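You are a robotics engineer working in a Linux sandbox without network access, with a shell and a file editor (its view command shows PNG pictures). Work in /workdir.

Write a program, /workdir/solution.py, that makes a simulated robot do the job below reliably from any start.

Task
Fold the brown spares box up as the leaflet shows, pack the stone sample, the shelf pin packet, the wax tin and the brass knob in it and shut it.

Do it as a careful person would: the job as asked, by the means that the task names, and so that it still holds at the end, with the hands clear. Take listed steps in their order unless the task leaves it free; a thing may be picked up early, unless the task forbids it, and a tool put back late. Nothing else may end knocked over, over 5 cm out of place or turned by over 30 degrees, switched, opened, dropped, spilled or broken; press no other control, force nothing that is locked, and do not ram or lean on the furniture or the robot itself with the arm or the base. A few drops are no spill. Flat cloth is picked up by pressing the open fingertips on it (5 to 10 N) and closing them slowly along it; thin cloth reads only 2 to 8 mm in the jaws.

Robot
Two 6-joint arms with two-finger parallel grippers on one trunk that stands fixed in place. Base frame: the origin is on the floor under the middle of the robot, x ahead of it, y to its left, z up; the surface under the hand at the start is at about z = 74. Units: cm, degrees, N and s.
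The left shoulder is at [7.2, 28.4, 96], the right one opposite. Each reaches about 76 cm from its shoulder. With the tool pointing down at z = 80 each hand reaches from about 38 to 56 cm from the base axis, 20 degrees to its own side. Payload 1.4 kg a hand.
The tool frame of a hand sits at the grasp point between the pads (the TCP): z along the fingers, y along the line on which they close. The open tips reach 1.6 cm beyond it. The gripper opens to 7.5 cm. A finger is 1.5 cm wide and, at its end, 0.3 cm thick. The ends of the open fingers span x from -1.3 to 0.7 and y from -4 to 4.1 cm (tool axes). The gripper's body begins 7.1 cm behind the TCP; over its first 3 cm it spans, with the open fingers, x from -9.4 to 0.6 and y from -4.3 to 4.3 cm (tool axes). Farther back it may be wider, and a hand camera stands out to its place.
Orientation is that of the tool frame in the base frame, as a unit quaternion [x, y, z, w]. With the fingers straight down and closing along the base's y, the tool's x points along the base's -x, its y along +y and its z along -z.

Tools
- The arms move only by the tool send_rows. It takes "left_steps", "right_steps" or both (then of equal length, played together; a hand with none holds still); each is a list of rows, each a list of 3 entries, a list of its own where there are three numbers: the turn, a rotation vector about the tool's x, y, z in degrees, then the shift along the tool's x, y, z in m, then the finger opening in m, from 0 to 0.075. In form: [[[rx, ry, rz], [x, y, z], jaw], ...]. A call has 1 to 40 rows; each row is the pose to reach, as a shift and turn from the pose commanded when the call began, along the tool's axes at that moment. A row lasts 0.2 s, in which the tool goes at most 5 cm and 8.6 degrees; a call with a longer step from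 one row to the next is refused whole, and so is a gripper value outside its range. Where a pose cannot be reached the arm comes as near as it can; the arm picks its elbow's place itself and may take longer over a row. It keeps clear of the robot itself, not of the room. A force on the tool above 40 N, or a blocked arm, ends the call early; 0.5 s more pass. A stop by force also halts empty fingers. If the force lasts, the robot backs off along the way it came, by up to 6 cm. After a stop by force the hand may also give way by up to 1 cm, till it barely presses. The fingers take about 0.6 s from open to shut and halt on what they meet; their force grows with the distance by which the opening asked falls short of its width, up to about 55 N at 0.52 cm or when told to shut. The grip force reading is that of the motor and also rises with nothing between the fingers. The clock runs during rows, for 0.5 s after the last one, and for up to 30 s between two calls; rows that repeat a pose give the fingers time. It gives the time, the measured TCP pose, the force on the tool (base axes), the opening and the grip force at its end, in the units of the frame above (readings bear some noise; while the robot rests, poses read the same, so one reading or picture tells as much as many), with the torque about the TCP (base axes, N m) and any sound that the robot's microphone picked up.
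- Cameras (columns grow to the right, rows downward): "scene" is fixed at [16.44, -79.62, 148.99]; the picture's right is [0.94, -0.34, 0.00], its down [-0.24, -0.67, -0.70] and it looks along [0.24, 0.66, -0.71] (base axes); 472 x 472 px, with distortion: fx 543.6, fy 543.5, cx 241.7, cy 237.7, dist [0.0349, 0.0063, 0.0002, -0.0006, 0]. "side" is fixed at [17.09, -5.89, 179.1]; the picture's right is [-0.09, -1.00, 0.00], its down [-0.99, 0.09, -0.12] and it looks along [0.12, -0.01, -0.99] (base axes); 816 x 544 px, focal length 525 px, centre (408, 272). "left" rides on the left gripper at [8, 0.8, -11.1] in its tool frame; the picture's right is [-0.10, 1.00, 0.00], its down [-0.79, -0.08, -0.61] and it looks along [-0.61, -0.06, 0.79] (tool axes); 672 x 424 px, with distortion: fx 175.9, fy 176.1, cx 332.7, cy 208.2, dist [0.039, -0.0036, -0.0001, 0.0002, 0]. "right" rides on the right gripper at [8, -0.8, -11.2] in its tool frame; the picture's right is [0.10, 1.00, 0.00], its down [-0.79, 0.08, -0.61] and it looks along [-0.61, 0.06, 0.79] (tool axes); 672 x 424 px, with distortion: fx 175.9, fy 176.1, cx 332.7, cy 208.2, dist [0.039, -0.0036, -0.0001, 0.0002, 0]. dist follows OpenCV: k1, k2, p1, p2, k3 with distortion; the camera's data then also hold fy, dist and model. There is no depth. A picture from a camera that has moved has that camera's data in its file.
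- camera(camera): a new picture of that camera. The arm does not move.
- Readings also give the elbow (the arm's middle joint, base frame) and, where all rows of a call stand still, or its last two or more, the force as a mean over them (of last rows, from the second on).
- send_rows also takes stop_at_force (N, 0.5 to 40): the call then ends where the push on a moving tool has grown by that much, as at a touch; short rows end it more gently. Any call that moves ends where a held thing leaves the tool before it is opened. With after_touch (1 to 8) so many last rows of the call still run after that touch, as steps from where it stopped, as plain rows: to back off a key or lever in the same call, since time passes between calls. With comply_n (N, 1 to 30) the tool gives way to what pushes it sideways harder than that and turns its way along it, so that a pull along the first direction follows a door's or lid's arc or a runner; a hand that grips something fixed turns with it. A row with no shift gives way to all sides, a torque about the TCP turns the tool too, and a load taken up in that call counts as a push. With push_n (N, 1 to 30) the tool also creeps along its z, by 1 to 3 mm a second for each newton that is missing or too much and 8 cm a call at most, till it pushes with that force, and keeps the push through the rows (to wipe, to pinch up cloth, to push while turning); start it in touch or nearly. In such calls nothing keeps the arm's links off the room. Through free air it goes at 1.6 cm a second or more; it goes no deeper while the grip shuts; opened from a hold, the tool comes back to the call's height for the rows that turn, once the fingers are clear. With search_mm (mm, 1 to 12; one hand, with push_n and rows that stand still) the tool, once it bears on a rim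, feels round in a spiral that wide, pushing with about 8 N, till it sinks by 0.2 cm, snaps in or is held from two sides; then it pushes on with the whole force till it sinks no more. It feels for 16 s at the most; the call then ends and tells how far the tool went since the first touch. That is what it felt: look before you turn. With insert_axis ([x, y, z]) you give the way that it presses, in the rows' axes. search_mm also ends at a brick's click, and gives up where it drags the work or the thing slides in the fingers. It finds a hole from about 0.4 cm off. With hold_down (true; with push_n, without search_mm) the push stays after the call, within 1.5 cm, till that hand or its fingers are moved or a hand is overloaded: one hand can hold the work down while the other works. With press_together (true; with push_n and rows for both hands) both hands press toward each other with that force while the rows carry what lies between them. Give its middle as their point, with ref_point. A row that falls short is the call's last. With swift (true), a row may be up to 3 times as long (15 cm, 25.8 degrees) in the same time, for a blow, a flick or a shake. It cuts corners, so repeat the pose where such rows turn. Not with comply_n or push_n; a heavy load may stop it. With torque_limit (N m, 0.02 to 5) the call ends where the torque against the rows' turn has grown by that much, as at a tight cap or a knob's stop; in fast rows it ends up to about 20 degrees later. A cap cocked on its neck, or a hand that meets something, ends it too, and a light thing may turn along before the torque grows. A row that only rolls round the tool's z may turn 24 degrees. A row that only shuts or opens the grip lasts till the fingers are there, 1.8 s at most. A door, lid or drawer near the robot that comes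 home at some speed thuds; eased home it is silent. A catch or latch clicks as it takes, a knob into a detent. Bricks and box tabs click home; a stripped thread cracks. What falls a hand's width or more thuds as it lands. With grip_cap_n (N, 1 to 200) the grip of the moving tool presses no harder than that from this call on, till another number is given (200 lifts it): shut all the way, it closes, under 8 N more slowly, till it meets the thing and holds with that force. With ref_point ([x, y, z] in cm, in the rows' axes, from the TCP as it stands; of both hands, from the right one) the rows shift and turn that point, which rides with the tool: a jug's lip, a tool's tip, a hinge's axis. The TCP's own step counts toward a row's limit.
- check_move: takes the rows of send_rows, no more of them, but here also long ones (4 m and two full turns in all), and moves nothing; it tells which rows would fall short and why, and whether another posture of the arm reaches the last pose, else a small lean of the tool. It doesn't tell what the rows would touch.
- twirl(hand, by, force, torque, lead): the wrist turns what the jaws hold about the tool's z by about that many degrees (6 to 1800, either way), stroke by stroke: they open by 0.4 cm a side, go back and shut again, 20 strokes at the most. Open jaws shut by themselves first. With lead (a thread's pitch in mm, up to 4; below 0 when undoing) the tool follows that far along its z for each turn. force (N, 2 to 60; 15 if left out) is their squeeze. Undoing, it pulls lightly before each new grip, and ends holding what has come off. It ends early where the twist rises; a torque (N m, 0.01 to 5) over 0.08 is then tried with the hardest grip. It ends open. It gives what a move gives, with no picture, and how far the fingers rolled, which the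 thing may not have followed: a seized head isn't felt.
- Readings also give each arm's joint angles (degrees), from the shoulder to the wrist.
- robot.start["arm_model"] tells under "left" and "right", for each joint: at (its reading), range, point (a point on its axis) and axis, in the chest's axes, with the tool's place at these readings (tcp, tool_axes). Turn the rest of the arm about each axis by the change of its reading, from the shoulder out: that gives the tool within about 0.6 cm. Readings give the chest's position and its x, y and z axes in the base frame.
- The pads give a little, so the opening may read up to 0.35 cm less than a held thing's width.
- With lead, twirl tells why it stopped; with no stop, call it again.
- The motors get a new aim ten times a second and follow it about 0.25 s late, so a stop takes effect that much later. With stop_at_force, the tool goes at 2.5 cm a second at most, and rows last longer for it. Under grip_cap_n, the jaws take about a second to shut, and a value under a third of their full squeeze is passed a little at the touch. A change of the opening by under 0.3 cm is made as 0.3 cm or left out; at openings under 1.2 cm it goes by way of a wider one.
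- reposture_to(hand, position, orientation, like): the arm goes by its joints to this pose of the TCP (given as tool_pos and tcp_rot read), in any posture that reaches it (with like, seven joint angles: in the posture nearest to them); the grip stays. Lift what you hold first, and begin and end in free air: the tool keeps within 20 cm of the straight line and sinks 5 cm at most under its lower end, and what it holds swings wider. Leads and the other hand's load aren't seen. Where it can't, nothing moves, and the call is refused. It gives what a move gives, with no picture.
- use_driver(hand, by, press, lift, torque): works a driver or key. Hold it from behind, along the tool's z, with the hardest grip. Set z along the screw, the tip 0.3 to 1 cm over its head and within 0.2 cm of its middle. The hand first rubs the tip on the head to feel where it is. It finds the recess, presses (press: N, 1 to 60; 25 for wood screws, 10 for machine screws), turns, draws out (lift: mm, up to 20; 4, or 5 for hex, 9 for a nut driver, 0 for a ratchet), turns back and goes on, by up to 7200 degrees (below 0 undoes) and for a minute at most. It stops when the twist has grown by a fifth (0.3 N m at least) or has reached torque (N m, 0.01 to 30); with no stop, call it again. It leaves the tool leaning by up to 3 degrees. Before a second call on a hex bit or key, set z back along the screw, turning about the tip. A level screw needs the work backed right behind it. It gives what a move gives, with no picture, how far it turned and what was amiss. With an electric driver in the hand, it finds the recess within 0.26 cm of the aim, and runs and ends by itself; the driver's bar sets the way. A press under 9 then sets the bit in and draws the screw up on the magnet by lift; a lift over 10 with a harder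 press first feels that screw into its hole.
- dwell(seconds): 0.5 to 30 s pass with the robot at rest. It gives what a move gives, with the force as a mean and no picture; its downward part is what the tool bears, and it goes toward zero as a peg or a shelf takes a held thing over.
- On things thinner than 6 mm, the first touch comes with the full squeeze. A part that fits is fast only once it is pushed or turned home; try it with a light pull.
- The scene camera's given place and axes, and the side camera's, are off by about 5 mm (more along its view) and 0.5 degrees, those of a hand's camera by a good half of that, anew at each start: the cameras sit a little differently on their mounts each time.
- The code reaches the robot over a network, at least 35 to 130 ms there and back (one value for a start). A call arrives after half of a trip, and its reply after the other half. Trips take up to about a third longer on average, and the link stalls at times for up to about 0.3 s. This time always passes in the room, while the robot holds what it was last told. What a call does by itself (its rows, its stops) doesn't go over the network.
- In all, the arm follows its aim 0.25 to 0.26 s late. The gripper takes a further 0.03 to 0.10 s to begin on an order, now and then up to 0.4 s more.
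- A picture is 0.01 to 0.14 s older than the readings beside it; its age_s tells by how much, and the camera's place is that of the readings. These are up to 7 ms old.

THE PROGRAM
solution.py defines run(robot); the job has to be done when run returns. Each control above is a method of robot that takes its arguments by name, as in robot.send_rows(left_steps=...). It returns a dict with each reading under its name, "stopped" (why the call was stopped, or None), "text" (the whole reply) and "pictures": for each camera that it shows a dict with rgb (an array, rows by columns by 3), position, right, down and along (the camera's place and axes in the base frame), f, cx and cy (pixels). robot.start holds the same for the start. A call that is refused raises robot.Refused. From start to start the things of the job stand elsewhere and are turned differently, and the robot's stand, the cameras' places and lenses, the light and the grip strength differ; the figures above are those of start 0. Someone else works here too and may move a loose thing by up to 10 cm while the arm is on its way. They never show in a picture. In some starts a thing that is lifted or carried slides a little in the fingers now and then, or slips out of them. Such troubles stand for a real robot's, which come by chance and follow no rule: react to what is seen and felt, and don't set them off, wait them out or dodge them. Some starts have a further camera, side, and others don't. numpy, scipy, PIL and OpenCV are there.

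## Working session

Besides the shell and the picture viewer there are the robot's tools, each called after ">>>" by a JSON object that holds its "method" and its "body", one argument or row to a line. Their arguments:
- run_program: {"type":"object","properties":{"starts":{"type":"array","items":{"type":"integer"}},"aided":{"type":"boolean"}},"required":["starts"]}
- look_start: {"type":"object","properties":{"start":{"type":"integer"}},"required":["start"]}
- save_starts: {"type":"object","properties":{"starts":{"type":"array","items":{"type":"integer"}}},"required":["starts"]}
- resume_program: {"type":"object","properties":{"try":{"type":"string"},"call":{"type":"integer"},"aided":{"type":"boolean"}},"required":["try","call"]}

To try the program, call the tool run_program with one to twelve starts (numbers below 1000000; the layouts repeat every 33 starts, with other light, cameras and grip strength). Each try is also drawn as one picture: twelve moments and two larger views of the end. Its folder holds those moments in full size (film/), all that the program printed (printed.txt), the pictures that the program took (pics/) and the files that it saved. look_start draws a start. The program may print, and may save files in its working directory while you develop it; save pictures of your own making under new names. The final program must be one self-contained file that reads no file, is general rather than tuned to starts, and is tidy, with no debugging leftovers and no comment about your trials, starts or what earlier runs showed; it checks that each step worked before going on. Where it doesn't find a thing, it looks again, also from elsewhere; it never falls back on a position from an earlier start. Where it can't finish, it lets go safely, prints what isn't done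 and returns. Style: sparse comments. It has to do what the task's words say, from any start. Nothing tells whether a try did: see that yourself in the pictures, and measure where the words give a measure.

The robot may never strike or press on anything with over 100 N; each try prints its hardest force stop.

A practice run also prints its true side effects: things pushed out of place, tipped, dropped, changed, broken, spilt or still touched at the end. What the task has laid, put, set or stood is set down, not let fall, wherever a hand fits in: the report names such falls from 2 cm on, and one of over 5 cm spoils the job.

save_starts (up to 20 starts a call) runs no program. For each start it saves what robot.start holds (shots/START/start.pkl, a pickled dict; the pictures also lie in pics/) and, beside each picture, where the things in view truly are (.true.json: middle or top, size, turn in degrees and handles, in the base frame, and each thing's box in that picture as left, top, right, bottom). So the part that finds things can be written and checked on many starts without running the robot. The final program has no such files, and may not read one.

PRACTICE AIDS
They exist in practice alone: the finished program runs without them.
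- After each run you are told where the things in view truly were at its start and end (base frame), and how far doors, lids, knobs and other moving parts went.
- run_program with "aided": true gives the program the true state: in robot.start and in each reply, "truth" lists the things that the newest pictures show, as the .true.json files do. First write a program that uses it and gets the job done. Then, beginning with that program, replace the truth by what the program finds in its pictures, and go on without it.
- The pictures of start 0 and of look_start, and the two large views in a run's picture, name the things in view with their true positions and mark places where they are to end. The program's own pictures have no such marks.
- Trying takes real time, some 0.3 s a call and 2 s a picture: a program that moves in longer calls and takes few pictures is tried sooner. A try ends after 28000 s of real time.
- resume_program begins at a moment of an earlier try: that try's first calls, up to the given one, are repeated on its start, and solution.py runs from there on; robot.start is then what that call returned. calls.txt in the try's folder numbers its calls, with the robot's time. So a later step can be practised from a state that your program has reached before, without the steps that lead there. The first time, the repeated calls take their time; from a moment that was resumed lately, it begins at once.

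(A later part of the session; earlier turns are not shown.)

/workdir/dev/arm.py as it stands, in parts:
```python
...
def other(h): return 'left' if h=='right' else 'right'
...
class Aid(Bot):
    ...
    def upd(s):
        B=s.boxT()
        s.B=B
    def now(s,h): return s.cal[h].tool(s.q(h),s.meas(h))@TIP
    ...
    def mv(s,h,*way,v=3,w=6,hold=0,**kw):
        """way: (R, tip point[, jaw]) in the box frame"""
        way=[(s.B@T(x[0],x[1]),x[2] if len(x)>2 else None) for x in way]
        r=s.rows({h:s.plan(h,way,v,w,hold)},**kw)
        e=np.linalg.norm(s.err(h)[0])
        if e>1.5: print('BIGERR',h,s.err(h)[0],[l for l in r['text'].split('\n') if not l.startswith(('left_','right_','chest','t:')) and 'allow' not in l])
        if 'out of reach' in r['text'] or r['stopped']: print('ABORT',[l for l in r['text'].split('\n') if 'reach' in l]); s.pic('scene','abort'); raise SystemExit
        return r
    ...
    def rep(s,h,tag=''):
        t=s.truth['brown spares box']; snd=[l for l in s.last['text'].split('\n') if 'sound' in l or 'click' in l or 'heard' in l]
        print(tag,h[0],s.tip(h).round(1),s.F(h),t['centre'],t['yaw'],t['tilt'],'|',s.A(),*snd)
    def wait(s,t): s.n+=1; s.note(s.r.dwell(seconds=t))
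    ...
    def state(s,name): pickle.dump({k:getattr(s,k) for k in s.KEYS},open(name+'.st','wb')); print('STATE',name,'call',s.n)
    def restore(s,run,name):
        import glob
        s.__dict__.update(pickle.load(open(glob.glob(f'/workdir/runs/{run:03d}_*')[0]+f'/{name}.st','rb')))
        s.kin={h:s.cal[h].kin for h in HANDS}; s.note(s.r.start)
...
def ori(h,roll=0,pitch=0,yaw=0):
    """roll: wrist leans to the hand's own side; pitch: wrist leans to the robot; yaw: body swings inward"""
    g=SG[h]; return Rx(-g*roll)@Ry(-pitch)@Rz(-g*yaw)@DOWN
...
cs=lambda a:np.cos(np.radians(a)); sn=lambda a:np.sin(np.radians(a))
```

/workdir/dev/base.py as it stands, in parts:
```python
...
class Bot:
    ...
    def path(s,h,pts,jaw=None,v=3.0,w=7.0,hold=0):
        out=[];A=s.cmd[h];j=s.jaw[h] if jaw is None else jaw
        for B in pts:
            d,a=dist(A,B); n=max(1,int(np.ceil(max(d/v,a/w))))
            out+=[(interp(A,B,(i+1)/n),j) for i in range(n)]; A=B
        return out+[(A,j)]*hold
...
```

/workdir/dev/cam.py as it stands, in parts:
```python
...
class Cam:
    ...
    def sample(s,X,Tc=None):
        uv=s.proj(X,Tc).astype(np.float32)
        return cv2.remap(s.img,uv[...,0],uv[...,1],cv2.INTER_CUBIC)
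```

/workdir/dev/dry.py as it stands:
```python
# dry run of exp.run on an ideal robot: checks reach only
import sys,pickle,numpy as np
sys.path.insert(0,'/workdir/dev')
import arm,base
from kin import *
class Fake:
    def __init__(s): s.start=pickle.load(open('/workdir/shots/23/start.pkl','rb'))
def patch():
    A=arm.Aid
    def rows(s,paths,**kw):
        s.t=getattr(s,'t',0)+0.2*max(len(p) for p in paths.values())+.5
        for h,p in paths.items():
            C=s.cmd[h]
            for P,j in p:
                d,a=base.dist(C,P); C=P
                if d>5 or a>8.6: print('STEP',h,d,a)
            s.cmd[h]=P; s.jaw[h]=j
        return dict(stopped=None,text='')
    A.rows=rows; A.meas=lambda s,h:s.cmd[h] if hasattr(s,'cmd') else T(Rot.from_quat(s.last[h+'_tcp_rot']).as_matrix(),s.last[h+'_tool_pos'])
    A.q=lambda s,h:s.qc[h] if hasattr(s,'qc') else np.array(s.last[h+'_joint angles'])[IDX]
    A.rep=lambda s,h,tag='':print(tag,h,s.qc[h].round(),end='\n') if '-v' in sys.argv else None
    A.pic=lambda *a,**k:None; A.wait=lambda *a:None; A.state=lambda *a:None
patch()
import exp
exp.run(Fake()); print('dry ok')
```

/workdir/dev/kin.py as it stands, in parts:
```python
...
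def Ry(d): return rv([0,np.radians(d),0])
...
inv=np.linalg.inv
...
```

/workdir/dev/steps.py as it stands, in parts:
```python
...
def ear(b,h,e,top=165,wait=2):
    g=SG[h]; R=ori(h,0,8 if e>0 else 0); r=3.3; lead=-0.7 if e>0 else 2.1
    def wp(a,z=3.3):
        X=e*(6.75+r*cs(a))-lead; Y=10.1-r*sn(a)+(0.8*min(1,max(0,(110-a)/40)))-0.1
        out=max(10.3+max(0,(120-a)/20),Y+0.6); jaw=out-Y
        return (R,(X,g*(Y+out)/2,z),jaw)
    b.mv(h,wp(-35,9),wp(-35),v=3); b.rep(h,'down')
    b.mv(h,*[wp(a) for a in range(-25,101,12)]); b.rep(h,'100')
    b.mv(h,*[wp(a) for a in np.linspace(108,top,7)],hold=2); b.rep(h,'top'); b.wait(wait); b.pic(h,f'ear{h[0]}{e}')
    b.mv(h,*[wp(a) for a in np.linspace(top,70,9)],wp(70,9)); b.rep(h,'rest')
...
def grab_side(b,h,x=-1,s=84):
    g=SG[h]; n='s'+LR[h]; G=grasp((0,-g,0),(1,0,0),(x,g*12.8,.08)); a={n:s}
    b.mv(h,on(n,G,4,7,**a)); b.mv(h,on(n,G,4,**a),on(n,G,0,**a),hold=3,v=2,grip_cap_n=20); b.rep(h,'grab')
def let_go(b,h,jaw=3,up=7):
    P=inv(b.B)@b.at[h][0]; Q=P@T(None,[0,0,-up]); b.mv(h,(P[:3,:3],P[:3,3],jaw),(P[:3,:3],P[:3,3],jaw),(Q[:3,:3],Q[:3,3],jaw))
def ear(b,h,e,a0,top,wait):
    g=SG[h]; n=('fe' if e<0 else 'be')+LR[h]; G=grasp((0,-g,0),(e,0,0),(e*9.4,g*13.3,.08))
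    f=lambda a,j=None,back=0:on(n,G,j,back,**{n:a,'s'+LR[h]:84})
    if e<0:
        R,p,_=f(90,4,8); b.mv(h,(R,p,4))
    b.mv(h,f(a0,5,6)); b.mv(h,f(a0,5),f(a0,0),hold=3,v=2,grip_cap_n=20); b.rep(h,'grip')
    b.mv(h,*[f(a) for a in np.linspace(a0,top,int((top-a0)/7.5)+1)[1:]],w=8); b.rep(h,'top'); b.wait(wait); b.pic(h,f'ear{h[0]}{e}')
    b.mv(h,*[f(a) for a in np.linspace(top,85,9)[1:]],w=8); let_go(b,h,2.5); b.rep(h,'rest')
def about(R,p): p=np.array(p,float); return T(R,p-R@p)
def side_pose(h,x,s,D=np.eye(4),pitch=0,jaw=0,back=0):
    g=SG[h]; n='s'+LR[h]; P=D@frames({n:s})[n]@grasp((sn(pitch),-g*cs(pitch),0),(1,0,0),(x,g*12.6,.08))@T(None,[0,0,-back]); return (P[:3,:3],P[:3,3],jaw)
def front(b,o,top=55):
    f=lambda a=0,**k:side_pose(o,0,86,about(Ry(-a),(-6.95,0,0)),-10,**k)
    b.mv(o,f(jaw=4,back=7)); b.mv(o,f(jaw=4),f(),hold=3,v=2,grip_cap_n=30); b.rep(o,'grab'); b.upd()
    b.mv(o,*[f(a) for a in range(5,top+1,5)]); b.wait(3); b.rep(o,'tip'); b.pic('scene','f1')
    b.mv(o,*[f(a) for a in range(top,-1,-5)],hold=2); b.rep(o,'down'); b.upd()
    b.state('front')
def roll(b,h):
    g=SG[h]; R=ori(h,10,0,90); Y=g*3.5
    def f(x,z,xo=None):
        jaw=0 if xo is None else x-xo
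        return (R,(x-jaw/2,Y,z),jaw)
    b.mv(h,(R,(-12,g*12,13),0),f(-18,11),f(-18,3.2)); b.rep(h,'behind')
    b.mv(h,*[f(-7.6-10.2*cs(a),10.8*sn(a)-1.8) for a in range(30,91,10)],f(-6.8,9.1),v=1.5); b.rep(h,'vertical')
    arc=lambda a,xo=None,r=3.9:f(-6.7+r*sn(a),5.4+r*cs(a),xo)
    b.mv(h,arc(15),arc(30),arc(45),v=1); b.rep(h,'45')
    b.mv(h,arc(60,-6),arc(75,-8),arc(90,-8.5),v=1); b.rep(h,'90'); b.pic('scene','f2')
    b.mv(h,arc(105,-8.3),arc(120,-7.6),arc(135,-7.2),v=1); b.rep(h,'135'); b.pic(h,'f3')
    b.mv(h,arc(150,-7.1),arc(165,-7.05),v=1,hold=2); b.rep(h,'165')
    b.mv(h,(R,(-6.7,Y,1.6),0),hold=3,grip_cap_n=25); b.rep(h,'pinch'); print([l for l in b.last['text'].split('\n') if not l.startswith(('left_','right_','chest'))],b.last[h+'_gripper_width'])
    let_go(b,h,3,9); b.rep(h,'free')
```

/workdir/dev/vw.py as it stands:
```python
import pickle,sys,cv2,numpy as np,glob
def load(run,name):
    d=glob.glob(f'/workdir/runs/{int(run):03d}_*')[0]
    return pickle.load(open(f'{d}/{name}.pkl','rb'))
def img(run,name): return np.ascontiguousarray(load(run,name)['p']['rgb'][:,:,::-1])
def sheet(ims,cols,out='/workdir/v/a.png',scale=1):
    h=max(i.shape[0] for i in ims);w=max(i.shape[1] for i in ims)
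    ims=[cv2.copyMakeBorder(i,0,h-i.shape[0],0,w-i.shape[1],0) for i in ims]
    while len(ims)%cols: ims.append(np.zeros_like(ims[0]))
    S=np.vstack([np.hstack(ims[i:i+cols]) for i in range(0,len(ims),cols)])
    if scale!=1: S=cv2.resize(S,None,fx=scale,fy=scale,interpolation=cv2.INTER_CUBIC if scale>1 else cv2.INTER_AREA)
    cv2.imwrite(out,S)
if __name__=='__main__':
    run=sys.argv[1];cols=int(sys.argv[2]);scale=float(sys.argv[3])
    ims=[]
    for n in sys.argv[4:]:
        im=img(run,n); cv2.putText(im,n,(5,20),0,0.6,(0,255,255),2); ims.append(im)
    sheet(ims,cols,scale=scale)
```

View /workdir/v/a.png

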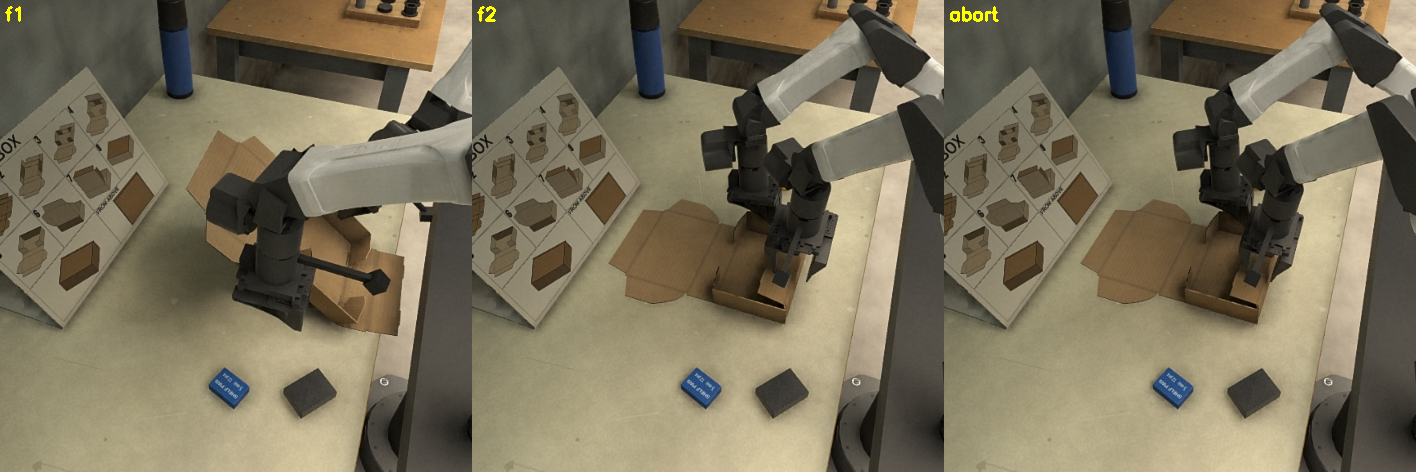

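```bash
cd /workdir
for r in 007 008 009 010; do echo == $r; grep -E "(LS|RS):1[0-9][0-9]|rest" runs/${r}_*/printed.txt | cut -c1-170 | tail -14; done
```

```text
== 007
== 008
== 009
90 0 max 79.4 [ 3.2 -2.2 -1.6] rest 38.1
90 0 max 82.0 [ 1.2 -3.2 -1. ] rest 40.8
90 30 max 82.1 [ 2.7 -2.2 -1.9] rest 47.4
135 0 max 131.3 [-2.  -2.9  2.5] rest 61.7
135 0 max 131.6 [-3.3 -1.6  2.6] rest 62.9
135 30 max 131.1 [-2.5 -2.2  3.1] rest 78.2
160 0 max 148.0 [ -1.8 -10.3  11.5] rest 83.8
175 0 max 156.4 [ -0.4 -12.9  14.9] rest 89.2
175 30 max 163.6 [ -1.1 -11.3  13.8] rest 98.3
== 010
```

```bash
cd /workdir; cat runs/009_*/printed.txt | cut -c1-200 | tail -30; ls runs/009_*; grep -c . runs/009_*/calls.txt
```

```text
calib right 85 0.31 [ 0.   -0.35 -0.41] [-1.33  2.16  2.66]
lift [ -0.   -14.01   2.63] F [  3. -13.   2.] 27.6 25.8
under [ -0.26 -14.63   0.25] F [ 0. -0. -0.] 7.6 27.6
state s2 call 31
90 0 max 79.4 [ 3.2 -2.2 -1.6] rest 38.1
90 0 max 82.0 [ 1.2 -3.2 -1. ] rest 40.8
90 30 max 82.1 [ 2.7 -2.2 -1.9] rest 47.4
135 0 max 131.3 [-2.  -2.9  2.5] rest 61.7
135 0 max 131.6 [-3.3 -1.6  2.6] rest 62.9
135 30 max 131.1 [-2.5 -2.2  3.1] rest 78.2
160 0 max 148.0 [ -1.8 -10.3  11.5] rest 83.8
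175 0 max 156.4 [ -0.4 -12.9  14.9] rest 89.2
175 30 max 163.6 [ -1.1 -11.3  13.8] rest 98.3
wait [ -0.   -14.08   0.61] F [0. 1. 1.] 98.3 220.1
wait [ -0.01 -14.07   0.6 ] F [-1. -0.  1.] 98.3 250.6
wait [ -0.   -14.06   0.6 ] F [-0.  0. -0.] 98.3 281.3
calls.txt
film
film.png
pics
printed.txt
s2.st
solution.py
55
```

```bash
cd /workdir; python3 - <<'EOF'
s=open('dev/steps.py').read()
a=s.index("    arc=lambda a,xo=None,r=3.9"); e=s.index("    b.mv(h,(R,(-6.7,Y,1.6),0)")
s=s[:a]+"""    arc=lambda a,xo=None,r=3.7,c=-7.2:f(c+r*sn(a),5.35+r*cs(a),xo)
    b.mv(h,*[arc(a,None,4.3,-6.7) for a in (15,30,45,60)],v=1); b.rep(h,'60')
    b.mv(h,arc(66,-6),arc(75,-8.5),v=1); b.rep(h,'75')
    b.mv(h,arc(90,-8.5),v=1); b.rep(h,'90'); b.pic(h,'f2')
    b.mv(h,arc(102,-8.3),v=1); b.rep(h,'102')
    b.mv(h,arc(115,-7.7),v=1); b.rep(h,'115')
    b.mv(h,arc(135,-7.3),v=1); b.rep(h,'135'); b.pic(h,'f3')
    b.mv(h,arc(155,-7.1),v=1,hold=2); b.rep(h,'155')
"""+s[e:]
s=s.replace("b.wait(wait); b.pic(h,f'ear{h[0]}{e}')","b.wait(wait)").replace("np.linspace(top,85,9)[1:]","np.linspace(top,.58*top,9)[1:]")
open('dev/steps.py','w').write(s)
EOF
cat > dev/exp.py <<'EOF'
from steps import *
def run(robot):
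    b=Aid(robot); b.restore(11,'sides')
    for h in ('left','right'):
        o=other(h); b.mv(h,(ori(h),(0,SG[h]*16,12))); b.upd(); grab_side(b,o); b.upd()
        ear(b,h,1,0,143,5); ear(b,h,-1,30,118,5)
        let_go(b,o,4)
    b.mv('right',(ori('right'),(0,-14,12))); b.mv('left',(ori('left'),(-4,20,14)))
    b.state('ears'); b.upd()
    front(b,'right'); roll(b,'left')
    let_go(b,'right',4); b.rep('right','end')
    b.pic('side','e1'); b.pic('left','e2'); b.pic('right','e3'); b.pic('scene','e4')
    b.state('rolled')
EOF
python3 dev/dry.py
```

```text
['t: 0.0'] 7.49
dry ok
```

>>> {"method": "resume_program", "body": {
  "try": "011_start23",
  "call": 46,
  "aided": true
}}

```text
start 23: the program ran to its end; ended at 296 s after 60 calls; force stops 0; side effects: none; picture: runs/015_start23/film.png
truly, at the start (base frame, cm): brown spares box middle [39.1, 3.3, 74.1], turned -87.0 degrees; stone sample middle [30.2, 27.3, 74.9], turned 141.0 degrees; brown spares box inside top [39.2, 3.3, 74.2], turned -87.0 degrees; shelf pin packet middle [42.7, 30.9, 74.9], turned -20.0 degrees; wax tin middle [51.6, -18.9, 74.9], turned -76.0 degrees; brass knob middle [42.5, -22.5, 75.0], turned 91.0 degrees; brown spares box left side middle [38.5, 16.0, 74.1], turned to 0.0 degrees (shut 90.0, open 0.0); brown spares box left front ear middle [28.9, 15.5, 74.1], turned to -0.0 degrees (shut 90.0, open 0.0); brown spares box left back ear middle [48.0, 16.4, 74.1], turned to 0.0 degrees (shut 90.0, open 0.0); brown spares box front wall middle [29.5, 2.9, 74.1], turned to -0.0 degrees (shut 90.0, open 0.0); brown spares box wall top middle [26.7, 2.7, 74.1], turned to -0.0 degrees (shut 90.0, open 0.0); brown spares box back wall middle [48.7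, 3.7, 74.1], turned to -0.0 degrees (shut 90.0, open 0.0); brown spares box inner wall middle [23.9, 2.6, 74.1], turned to -0.0 degrees (shut 90.0, open 0.0); brown spares box left lid wing middle [57.7, 15.9, 74.1], turned to 0.0 degrees (shut 90.0, open 0.0); brown spares box lid middle [57.9, 4.1, 74.1], turned to 0.0 degrees (shut 90.0, open 0.0); brown spares box right side middle [39.7, -9.4, 74.1], turned to 0.0 degrees (shut 90.0, open 0.0)
truly, at the end (base frame, cm): brown spares box middle [40.1, 3.2, 74.1], turned -89.0 degrees; stone sample middle [30.2, 27.3, 74.9], turned 141.0 degrees; brown spares box inside top [40.2, 3.2, 74.2], turned -89.0 degrees; shelf pin packet middle [42.7, 30.9, 74.9], turned -20.0 degrees; wax tin middle [51.6, -18.9, 74.9], turned -76.0 degrees; brass knob middle [42.5, -22.5, 75.0], turned 91.0 degrees; brown spares box right side middle [40.3, -7.4, 76.7], turned to 78.1 degrees (shut 90.0, open 0.0); brown spares box left front ear middle [32.0, 11.3, 77.4], turned to 66.2 degrees (shut 90.0, open 0.0); brown spares box right back ear middle [47.3, -4.6, 77.2], turned to 82.6 degrees (shut 90.0, open 0.0); brown spares box right front ear middle [32.4, -5.0, 77.2], turned to 67.6 degrees (shut 90.0, open 0.0); brown spares box inner wall middle [25.7, 2.9, 77.4], turned to -1.2 degrees (shut 90.0, open 0.0); brown spares box wall top middle [28.0, 2.9, 75.8], turned to 19.3 degrees (shut 90.0, open 0.0); brown spares box front wall middle [30.6, 3.0, 74.9], turned to 17.1 degrees (shut 90.0, open 0.0); brown spares box left side middle [39.8, 14.1, 76.6], turned to 72.7 degrees (shut 90.0, open 0.0); brown spares box left back ear middle [46.9, 11.6, 77.4], turned to 83.2 degrees (shut 90.0, open 0.0); brown spares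 box back wall middle [49.7, 3.4, 74.1], turned to -0.1 degrees (shut 90.0, open 0.0)
truly, parts that move: brown spares box left side turns from 90 (shut) to 0 (open) degrees: 0 at the start, 0 to 84.7 on the way, 72.7 at the end; brown spares box left front ear turns from 90 (shut) to 0 (open) degrees: -0 at the start, -0 to 116.3 on the way, 66.2 at the end; brown spares box left back ear turns from 90 (shut) to 0 (open) degrees: 0 at the start, 0 to 143 on the way, 83.2 at the end; brown spares box front wall turns from 90 (shut) to 0 (open) degrees: -0 at the start, -0 to 40.5 on the way, 17.1 at the end; brown spares box wall top turns from 90 (shut) to 0 (open) degrees: -0 at the start, -0 to 19.3 on the way, 19.3 at the end; brown spares box back wall turns from 90 (shut) to 0 (open) degrees: -0 at the start, -2.1 to 2.2 on the way, -0.1 at the end; brown spares box inner wall turns from 90 (shut) to 0 (open) degrees: -0 at the start, -1.2 to 1.3 on the way, -1.2 at the end; brown spares box left lid wing turns from 90 (shut) to 0 (open) degrees: 0 at the start, 0 to 0.7 on the way, 0.7 at the end
 74.1] -87.0 0 | LS:83 LFE:67 LBE:83 RS:78 RBE:83
grip r [-9.2 -9.1  3.5] [ 0. -1.  0.] [39.1, 2.8, 74.1] -87.0 0 | LS:83 LFE:67 LBE:83 RS:84 RFE:31 RBE:83
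top r [-5.3 -8.1  3.6] [-0. -0.  2.] [39.0, 2.8, 74.1] -88.0 0 | LS:83 LFE:67 LBE:83 RS:84 RFE:117 RBE:83
rest r [-7.6 -8.4 10.2] [-0.  1. -1.] [39.0, 2.8, 74.1] -88.0 0 | LS:83 LFE:67 LBE:83 RS:78 RFE:68 RBE:83
STATE ears call 82
grab r [  0.1 -10.3   2.8] [3. 2. 2.] [39.1, 2.7, 74.1] -88.0 0 | LS:76 LFE:67 LBE:83 RS:86 RFE:68 RBE:83
tip r [ -5.5 -10.1   7. ] [ 0.  2. -0.] [34.8, 2.7, 78.7] -88.0 41 | LS:73 LFE:67 LBE:83 FW:40 WT:1 BW:-2 IW:1 LLW:1 RS:85 RFE:82 RBE:83
down r [ 0.9 -9.9  2.8] [-4. -1.  6.] [39.8, 3.2, 74.4] -88.0 2 | LS:73 LFE:66 LBE:83 FW:14 WT:1 BW:2 IW:1 LLW:1 RS:85 RFE:67 RBE:83
STATE front call 88
behind l [-18.4   3.9   3.2] [-0. -0.  1.] [39.8, 3.2, 74.3] -88.0 2 | LS:73 LFE:66 LBE:83 FW:14 WT:1 BW:2 IW:1 LLW:1 RS:85 RFE:67 RBE:83
vertical l [-6.8  3.4  9.1] [-4.  3.  0.] [40.2, 3.2, 74.3] -89.0 2 | LS:73 LFE:66 LBE:83 FW:18 WT:19 BW:2 IW:-1 LLW:1 RS:84 RFE:68 RBE:83
60 l [-3.1  3.7  7.6] [-3.  3.  0.] [40.1, 3.2, 74.3] -89.0 2 | LS:73 LFE:66 LBE:83 FW:18 WT:19 BW:2 IW:-1 LLW:1 RS:85 RFE:68 RBE:83
75 l [-6.1  3.8  6.2] [ 2. -2. -1.] [40.1, 3.2, 74.3] -89.0 2 | LS:73 LFE:66 LBE:83 FW:18 WT:19 BW:2 IW:-1 LLW:1 RS:85 RFE:68 RBE:83
90 l [-6.1  3.7  5.5] [ 0.  0. -0.] [40.1, 3.2, 74.3] -89.0 1 | LS:73 LFE:66 LBE:83 FW:17 WT:19 BW:2 IW:-1 LLW:1 RS:85 RFE:68 RBE:83
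102 l [-6.   3.6  4.7] [ 0. -0.  2.] [40.1, 3.2, 74.3] -89.0 1 | LS:73 LFE:66 LBE:83 FW:17 WT:19 BW:2 IW:-1 LLW:1 RS:85 RFE:68 RBE:83
115 l [-5.9  3.6  4. ] [ 0. -0.  2.] [40.1, 3.2, 74.3] -89.0 1 | LS:73 LFE:66 LBE:83 FW:17 WT:19 BW:2 IW:-1 LLW:1 RS:85 RFE:68 RBE:83
135 l [-5.9  3.6  2.9] [-1. -0.  1.] [40.1, 3.2, 74.3] -89.0 1 | LS:73 LFE:66 LBE:83 FW:17 WT:19 BW:2 IW:-1 LLW:1 RS:85 RFE:68 RBE:83
155 l [-6.3  3.6  2. ] [ 0. -1.  0.] [40.1, 3.2, 74.3] -89.0 1 | LS:73 LFE:66 LBE:83 FW:17 WT:19 BW:1 IW:-1 LLW:1 RS:85 RFE:68 RBE:83
pinch l [-6.6  3.5  1.7] [0. 1. 1.] [40.1, 3.2, 74.3] -89.0 1 | LS:73 LFE:66 LBE:83 FW:17 WT:19 BW:1 IW:-1 LLW:1 RS:85 RFE:68 RBE:83
['t: 290.7', "left joints allow a turn about the tool's z of: [70.0, -170.0]"] 0.1
free l [-6.5  4.8 10.1] [ 0.  0. -1.] [40.1, 3.2, 74.3] -89.0 1 | LS:73 LFE:66 LBE:83 FW:17 WT:19 BW:1 IW:-1 LLW:1 RS:85 RFE:68 RBE:83
end r [  0.8 -10.9   9.1] [ 0.  0. -2.] [40.1, 3.2, 74.1] -89.0 0 | LS:73 LFE:66 LBE:83 FW:17 WT:19 IW:-1 LLW:1 RS:78 RFE:68 RBE:83
STATE rolled call 106
```

View /workdir/runs/009_start23/film.png

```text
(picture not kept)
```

```bash
cd /workdir; python3 - <<'EOF'
s=open('dev/steps.py').read()
s=s[:s.index('def front(b,o')]+'''def tool_pitch(b,h): z=(inv(b.B)@b.now(h))[:3,2]; return round(np.degrees(np.arctan2(z[0],-z[2])),1)
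def front(b,o,top=62):
    f=lambda a=0,**k:side_pose(o,0,86,about(Ry(-a),(-6.95,0,0)),-12,**k)
    b.mv(o,f(jaw=4,back=7)); b.mv(o,f(jaw=4),f(),hold=3,v=2,grip_cap_n=200); b.rep(o,'grab'); b.upd()
    b.mv(o,*[f(a) for a in np.linspace(5,top,11)]); b.wait(4); b.rep(o,'tip'); print(tool_pitch(b,o),b.last[o+'_grip_force'])
    b.mv(o,*[f(a) for a in np.linspace(top,3,11)]); b.mv(o,f(3,jaw=3),hold=2); b.rep(o,'down'); b.upd()
    b.mv(o,side_pose(o,0,89,jaw=3),side_pose(o,0,89),hold=3,grip_cap_n=30); b.upd(); b.rep(o,'held')
    b.state('front')
def roll(b,h):
    g=SG[h]; Y=g*3.5
    def f(x,z,xo=None,pitch=0):
        R=ori(h,10,pitch,90); jaw=0 if xo is None else (x-xo)/cs(pitch)
        return (R,np.array([x,Y,z])-jaw/2*np.array([cs(pitch),0,sn(pitch)]),jaw)
    b.mv(h,(f(0,0)[0],(-12,g*12,13),0),f(-19.2,9),f(-19.2,0.8)); b.rep(h,'behind')
    up=lambda a:f(-7.7-10.3*cs(a),10.6*sn(a)-1.5)
    b.mv(h,*[up(a) for a in range(12,53,8)],v=1); b.rep(h,'52')
    b.mv(h,*[up(a) for a in range(60,91,10)],f(-6.8,9.3),v=1.5); b.rep(h,'vertical')
    arc=lambda a,xo=None,p=0,r=3.7,c=-7.2:f(c+r*sn(a),5.35+r*cs(a),xo,p)
    b.mv(h,*[arc(a,None,0,4.3,-6.7) for a in (15,30,45,60)],v=1); b.rep(h,'60')
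    b.mv(h,arc(66,-6,5),arc(75,-8.5,10),v=1); b.rep(h,'75')
    b.mv(h,arc(90,-8.2,10),v=1); b.rep(h,'90'); b.pic(h,'f2')
    b.mv(h,arc(102,-7.6,8),v=1); b.rep(h,'102')
    b.mv(h,arc(115,-7.2,4),v=1); b.rep(h,'115')
    b.mv(h,arc(135,-7.05),v=1); b.rep(h,'135'); b.pic(h,'f3')
    b.mv(h,arc(155,-7.0),v=1,hold=2); b.rep(h,'155')
    b.mv(h,f(-6.7,1.6),hold=3,grip_cap_n=25); b.rep(h,'pinch'); print([l for l in b.last['text'].split('\\n') if not l.startswith(('left','right','chest'))],b.last[h+'_gripper_width'])
    let_go(b,h,3,9); b.rep(h,'free')
'''
open('dev/steps.py','w').write(s)
EOF
sed -i 's/ear(b,h,-1,30,118,5)/ear(b,h,-1,30,137,5)/' dev/exp.py; python3 dev/dry.py
```

```text
50.0 0.1
PLATFORM left [-19.2   3.5   9. ] 15.417527031594208
PLATFORM left [-19.2    3.5    6.27] 15.417527031594208
PLATFORM left [-19.2    3.5    3.53] 15.417527031594208
PLATFORM left [-19.2   3.5   0.8] 15.417527031594208
['t: 0.0'] 7.49
dry ok
```

>>> {"method": "resume_program", "body": {
  "try": "011_start23",
  "call": 46,
  "aided": true
}}

```text
start 23: the program ran to its end; ended at 263 s after 40 calls; force stops 0; side effects: spares right side is still touched; picture: runs/016_start23/film.png
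truly, at the start (base frame, cm): brown spares box middle [39.1, 3.3, 74.1], turned -87.0 degrees; stone sample middle [30.2, 27.3, 74.9], turned 141.0 degrees; brown spares box inside top [39.2, 3.3, 74.2], turned -87.0 degrees; shelf pin packet middle [42.7, 30.9, 74.9], turned -20.0 degrees; wax tin middle [51.6, -18.9, 74.9], turned -76.0 degrees; brass knob middle [42.5, -22.5, 75.0], turned 91.0 degrees; brown spares box left side middle [38.5, 16.0, 74.1], turned to 0.0 degrees (shut 90.0, open 0.0); brown spares box left front ear middle [28.9, 15.5, 74.1], turned to -0.0 degrees (shut 90.0, open 0.0); brown spares box left back ear middle [48.0, 16.4, 74.1], turned to 0.0 degrees (shut 90.0, open 0.0); brown spares box front wall middle [29.5, 2.9, 74.1], turned to -0.0 degrees (shut 90.0, open 0.0); brown spares box wall top middle [26.7, 2.7, 74.1], turned to -0.0 degrees (shut 90.0, open 0.0); brown spares box back wall middle [48.7, 3.7, 74.1], turned to -0.0 degrees (shut 90.0, open 0.0); brown spares box inner wall middle [23.9, 2.6, 74.1], turned to -0.0 degrees (shut 90.0, open 0.0); brown spares box left lid wing middle [57.7, 15.9, 74.1], turned to 0.0 degrees (shut 90.0, open 0.0); brown spares box lid middle [57.9, 4.1, 74.1], turned to 0.0 degrees (shut 90.0, open 0.0); brown spares box right side middle [39.7, -9.4, 74.1], turned to 0.0 degrees (shut 90.0, open 0.0)
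truly, at the end (base frame, cm): brown spares box middle [34.4, 2.2, 78.8], turned -86.0 degrees; stone sample middle [30.2, 27.3, 74.9], turned 141.0 degrees; brown spares box inside top [34.4, 2.2, 78.9], turned -86.0 degrees; shelf pin packet middle [42.7, 30.9, 74.9], turned -20.0 degrees; wax tin middle [51.6, -18.9, 74.9], turned -76.0 degrees; brass knob middle [42.5, -22.5, 75.0], turned 91.0 degrees; brown spares box right side middle [33.3, -8.1, 80.7], turned to 87.9 degrees (shut 90.0, open 0.0); brown spares box right back ear middle [38.3, -5.0, 85.5], turned to 82.7 degrees (shut 90.0, open 0.0); brown spares box right front ear middle [27.9, -5.6, 76.1], turned to 85.1 degrees (shut 90.0, open 0.0); brown spares box left back ear middle [36.9, 10.4, 85.9], turned to 82.8 degrees (shut 90.0, open 0.0); brown spares box left side middle [31.9, 12.7, 80.7], turned to 76.0 degrees (shut 90.0, open 0.0); brown spares box front wall middle [26.6, 1.6, 74.1], turned to 42.5 degrees (shut 90.0, open 0.0); brown spares box back wall middle [41.5, 2.7, 85.2], turned to -2.0 degrees (shut 90.0, open 0.0); brown spares box wall top middle [23.8, 1.4, 74.1], turned to 1.3 degrees (shut 90.0, open 0.0); brown spares box left lid wing middle [47.9, 14.9, 91.3], turned to 0.8 degrees (shut 90.0, open 0.0); brown spares box inner wall middle [21.0, 1.2, 74.2], turned to 1.4 degrees (shut 90.0, open 0.0)
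truly, parts that move: brown spares box left side turns from 90 (shut) to 0 (open) degrees: 0 at the start, 0 to 85 on the way, 76 at the end; brown spares box left front ear turns from 90 (shut) to 0 (open) degrees: -0 at the start, -0 to 135.2 on the way, 78.1 at the end; brown spares box left back ear turns from 90 (shut) to 0 (open) degrees: 0 at the start, 0 to 143 on the way, 82.8 at the end; brown spares box front wall turns from 90 (shut) to 0 (open) degrees: -0 at the start, -0 to 42.5 on the way, 42.5 at the end; brown spares box wall top turns from 90 (shut) to 0 (open) degrees: -0 at the start, -0 to 1.3 on the way, 1.3 at the end; brown spares box back wall turns from 90 (shut) to 0 (open) degrees: -0 at the start, -2 to 0.2 on the way, -2 at the end; brown spares box inner wall turns from 90 (shut) to 0 (open) degrees: -0 at the start, -0 to 1.4 on the way, 1.4 at the end; brown spares box left lid wing turns from 90 (shut) to 0 (open) degrees: 0 at the start, 0 to 0.8 on the way, 0.8 at the end
grab r [ -1.  -10.3   2.8] [-1. -0.  0.] [39.2, 3.0, 74.1] -87.0 0 | LS:75 RS:84
grip l [ 9.6 10.5  3.3] [ 2. -1.  2.] [39.2, 3.0, 74.1] -87.0 0 | LS:84 RS:83
top l [4.5 8.7 3.5] [ 1. -4.  3.] [39.1, 2.9, 74.1] -87.0 0 | LS:84 LBE:142 RS:84
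rest l [ 7.3  8.2 10. ] [-1. -1. -2.] [39.3, 2.9, 74.1] -88.0 0 | LS:76 LBE:83 RS:84
grip l [-9.   9.   3.4] [ 0. -1.  0.] [39.3, 3.0, 74.1] -88.0 0 | LS:83 LFE:30 LBE:83 RS:84
top l [-4.7  8.5  3.5] [-3.  1.  1.] [39.2, 3.1, 74.2] -87.0 0 | LS:82 LFE:134 LBE:83 RS:83
rest l [-7.   8.3 10.2] [-1. -1. -2.] [39.1, 3.1, 74.1] -87.0 0 | LS:76 LFE:78 LBE:83 RS:83
grab l [-0.9 10.3  2.9] [2. 0. 3.] [38.8, 3.0, 74.1] -88.0 0 | LS:84 LFE:78 LBE:83 RS:77
grip r [  9.1 -10.4   3.4] [-4. -3. -0.] [38.9, 2.8, 74.3] -88.0 1 | LS:84 LFE:78 LBE:83 RS:83 RBE:-1
top r [ 4.6 -9.   3.3] [ 4.  2. -2.] [38.5, 2.9, 74.1] -89.0 0 | LS:84 LFE:78 LBE:83 RS:84 RBE:142
rest r [ 7.5 -8.4 10.1] [-0.  1. -2.] [38.8, 2.9, 74.1] -87.0 0 | LS:84 LFE:78 LBE:83 RS:78 RBE:83
grip r [-9.  -9.1  3.5] [0. 1. 5.] [38.8, 2.9, 74.1] -87.0 0 | LS:84 LFE:78 LBE:83 RS:84 RFE:31 RBE:83
top r [-4.7 -8.7  3.5] [-4. -3.  0.] [38.7, 2.9, 74.1] -88.0 0 | LS:83 LFE:78 LBE:83 RS:83 RFE:136 RBE:83
rest r [-7.1 -8.2 10.2] [-0.  0. -2.] [38.7, 2.9, 74.1] -88.0 0 | LS:83 LFE:78 LBE:83 RS:78 RFE:79 RBE:83
STATE ears call 82
grab r [ -0.  -10.4   2.7] [-4. -3.  2.] [38.7, 2.7, 74.1] -88.0 0 | LS:76 LFE:78 LBE:83 RS:86 RFE:79 RBE:83
PLATFORM right [ -5.96 -10.27   7.34] 15.672407643071114
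ABORT ["right hand out of reach, approached as far as the arm can: row 11 (row 11: the arm would meet the robot's body; short by 1.1 cm and 7.0 degrees)"]
```

```bash
cd /workdir; python3 - <<'EOF'
import sys; sys.path.insert(0,'dev')
from vw import *; from kin import *
d=load(16,'abort'); L=d['last']; print({k:v for k,v in L.items() if k.startswith('right')})
R=Rot.from_quat(L['right_tcp_rot']).as_matrix(); print(R.round(2), np.degrees(np.arctan2(R[0,2],-R[2,2])))
EOF
python3 dev/vw.py 16 1 2 abort
```

```text
{'right_tool_pos': [32.03, -6.94, 83.37], 'right_tcp_rot': [-0.025, 0.921, 0.05, 0.385], 'right_force': [-0.6, -0.5, 8.4], 'right_wrist_torque': [-0.17, 0.67, 0.02], 'right_gripper_width': 0.12, 'right_grip_force': 55.8, 'right_joint angles': [50.8, 7.6, 0.0, 142.2, -7.0, 118.6, 37.9], 'right_elbow': [9.52, -25.7, 122.22], 'right hand out of reach, approached as far as the arm can': "row 11 (row 11: the arm would meet the robot's body; short by 1.1 cm and 7.0 degrees)", "right joints allow a turn about the tool's z of": [0.0, -160.0]}
[[-0.7  -0.08  0.71]
 [-0.01  0.99  0.11]
 [-0.71  0.07 -0.7 ]] 45.34785440841074
```

View /workdir/v/a.png

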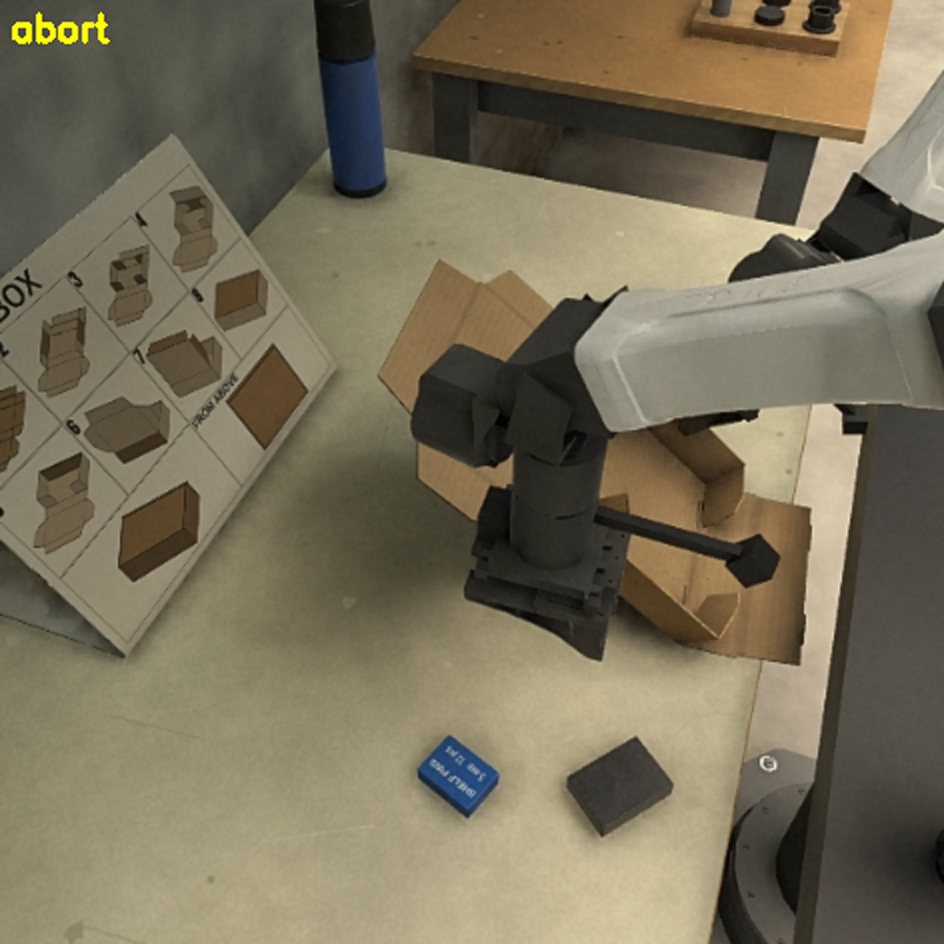

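```bash
cd /workdir; cat dev/t2.py | head -30; python3 - <<'EOF'
import sys; sys.path.insert(0,'dev')
import pickle,cv2,numpy as np
from cam import Cam
from vw import sheet
ims=[]
for s in range(33):
    st=pickle.load(open(f'shots/{s}/start.pkl','rb'))
    xs=np.arange(90,5,-1/3); ys=np.arange(50,-50,-1/3)
    X=np.stack([*np.meshgrid(xs,ys,indexing='ij'),np.full((len(xs),len(ys)),74.)],-1)
    im=np.ascontiguousarray(Cam(st['pictures']['side']).sample(X)[:,:,::-1])
    for x in (16,40,64): cv2.line(im,(0,int((90-x)*3)),(300,int((90-x)*3)),(0,0,255),1)
    cv2.line(im,(150,0),(150,255),(0,0,255),1); cv2.putText(im,str(s),(4,18),0,.6,(0,255,255),2); ims.append(im)
sheet(ims,6)
EOF
```

```text
import pickle,json,glob,sys
from kin import *
from cam import *
def truth(s):
    th={}
    for f in sorted(glob.glob(f'/workdir/shots/{s}/pics/*.true.json')):
        for t in json.load(open(f))['things']: th[t['name'].replace('brown spares box ','')]=t
    return th
def boxT(th):
    b=th['brown spares box']; return T(Rz(b['yaw']+90),[*b['centre'][:2],74.0])
if __name__=='__main__':
    # rectified blank: X from front to back, Y across
    S=20
    X,Y=np.meshgrid(np.arange(-21,33,1/S),np.arange(18,-18,-1/S))
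    ims=[]
    for s in range(33):
        d=pickle.load(open(f'../shots/{s}/start.pkl','rb')); c=Cam(d['pictures']['side']); B=boxT(truth(s))
        P=np.stack([X,Y,X*0+0.15],-1)@B[:3,:3].T+B[:3,3]
        ims.append(c.sample(P))
    ref=cv2.cvtColor(ims[11],cv2.COLOR_RGB2LAB)
    def feat(im):
        im=im.astype(np.float32)+1; f=(im[...,0]-im[...,1])/im.sum(2); return f
    fr=cv2.GaussianBlur(feat(ims[11]),(0,0),4); out=[]; Ws=[]
    for s,im in enumerate(ims):
        f=cv2.GaussianBlur(feat(im),(0,0),4)
        mask=(cv2.erode((im.mean(2)>60).astype(np.uint8),np.ones((25,25))))
        W=np.eye(2,3,dtype=np.float32)
        try: cc,W=cv2.findTransformECC(fr,f,W,cv2.MOTION_AFFINE,(3,60,1e-5),mask,5)
        except Exception as e: continue
        if cc>0.9:
```

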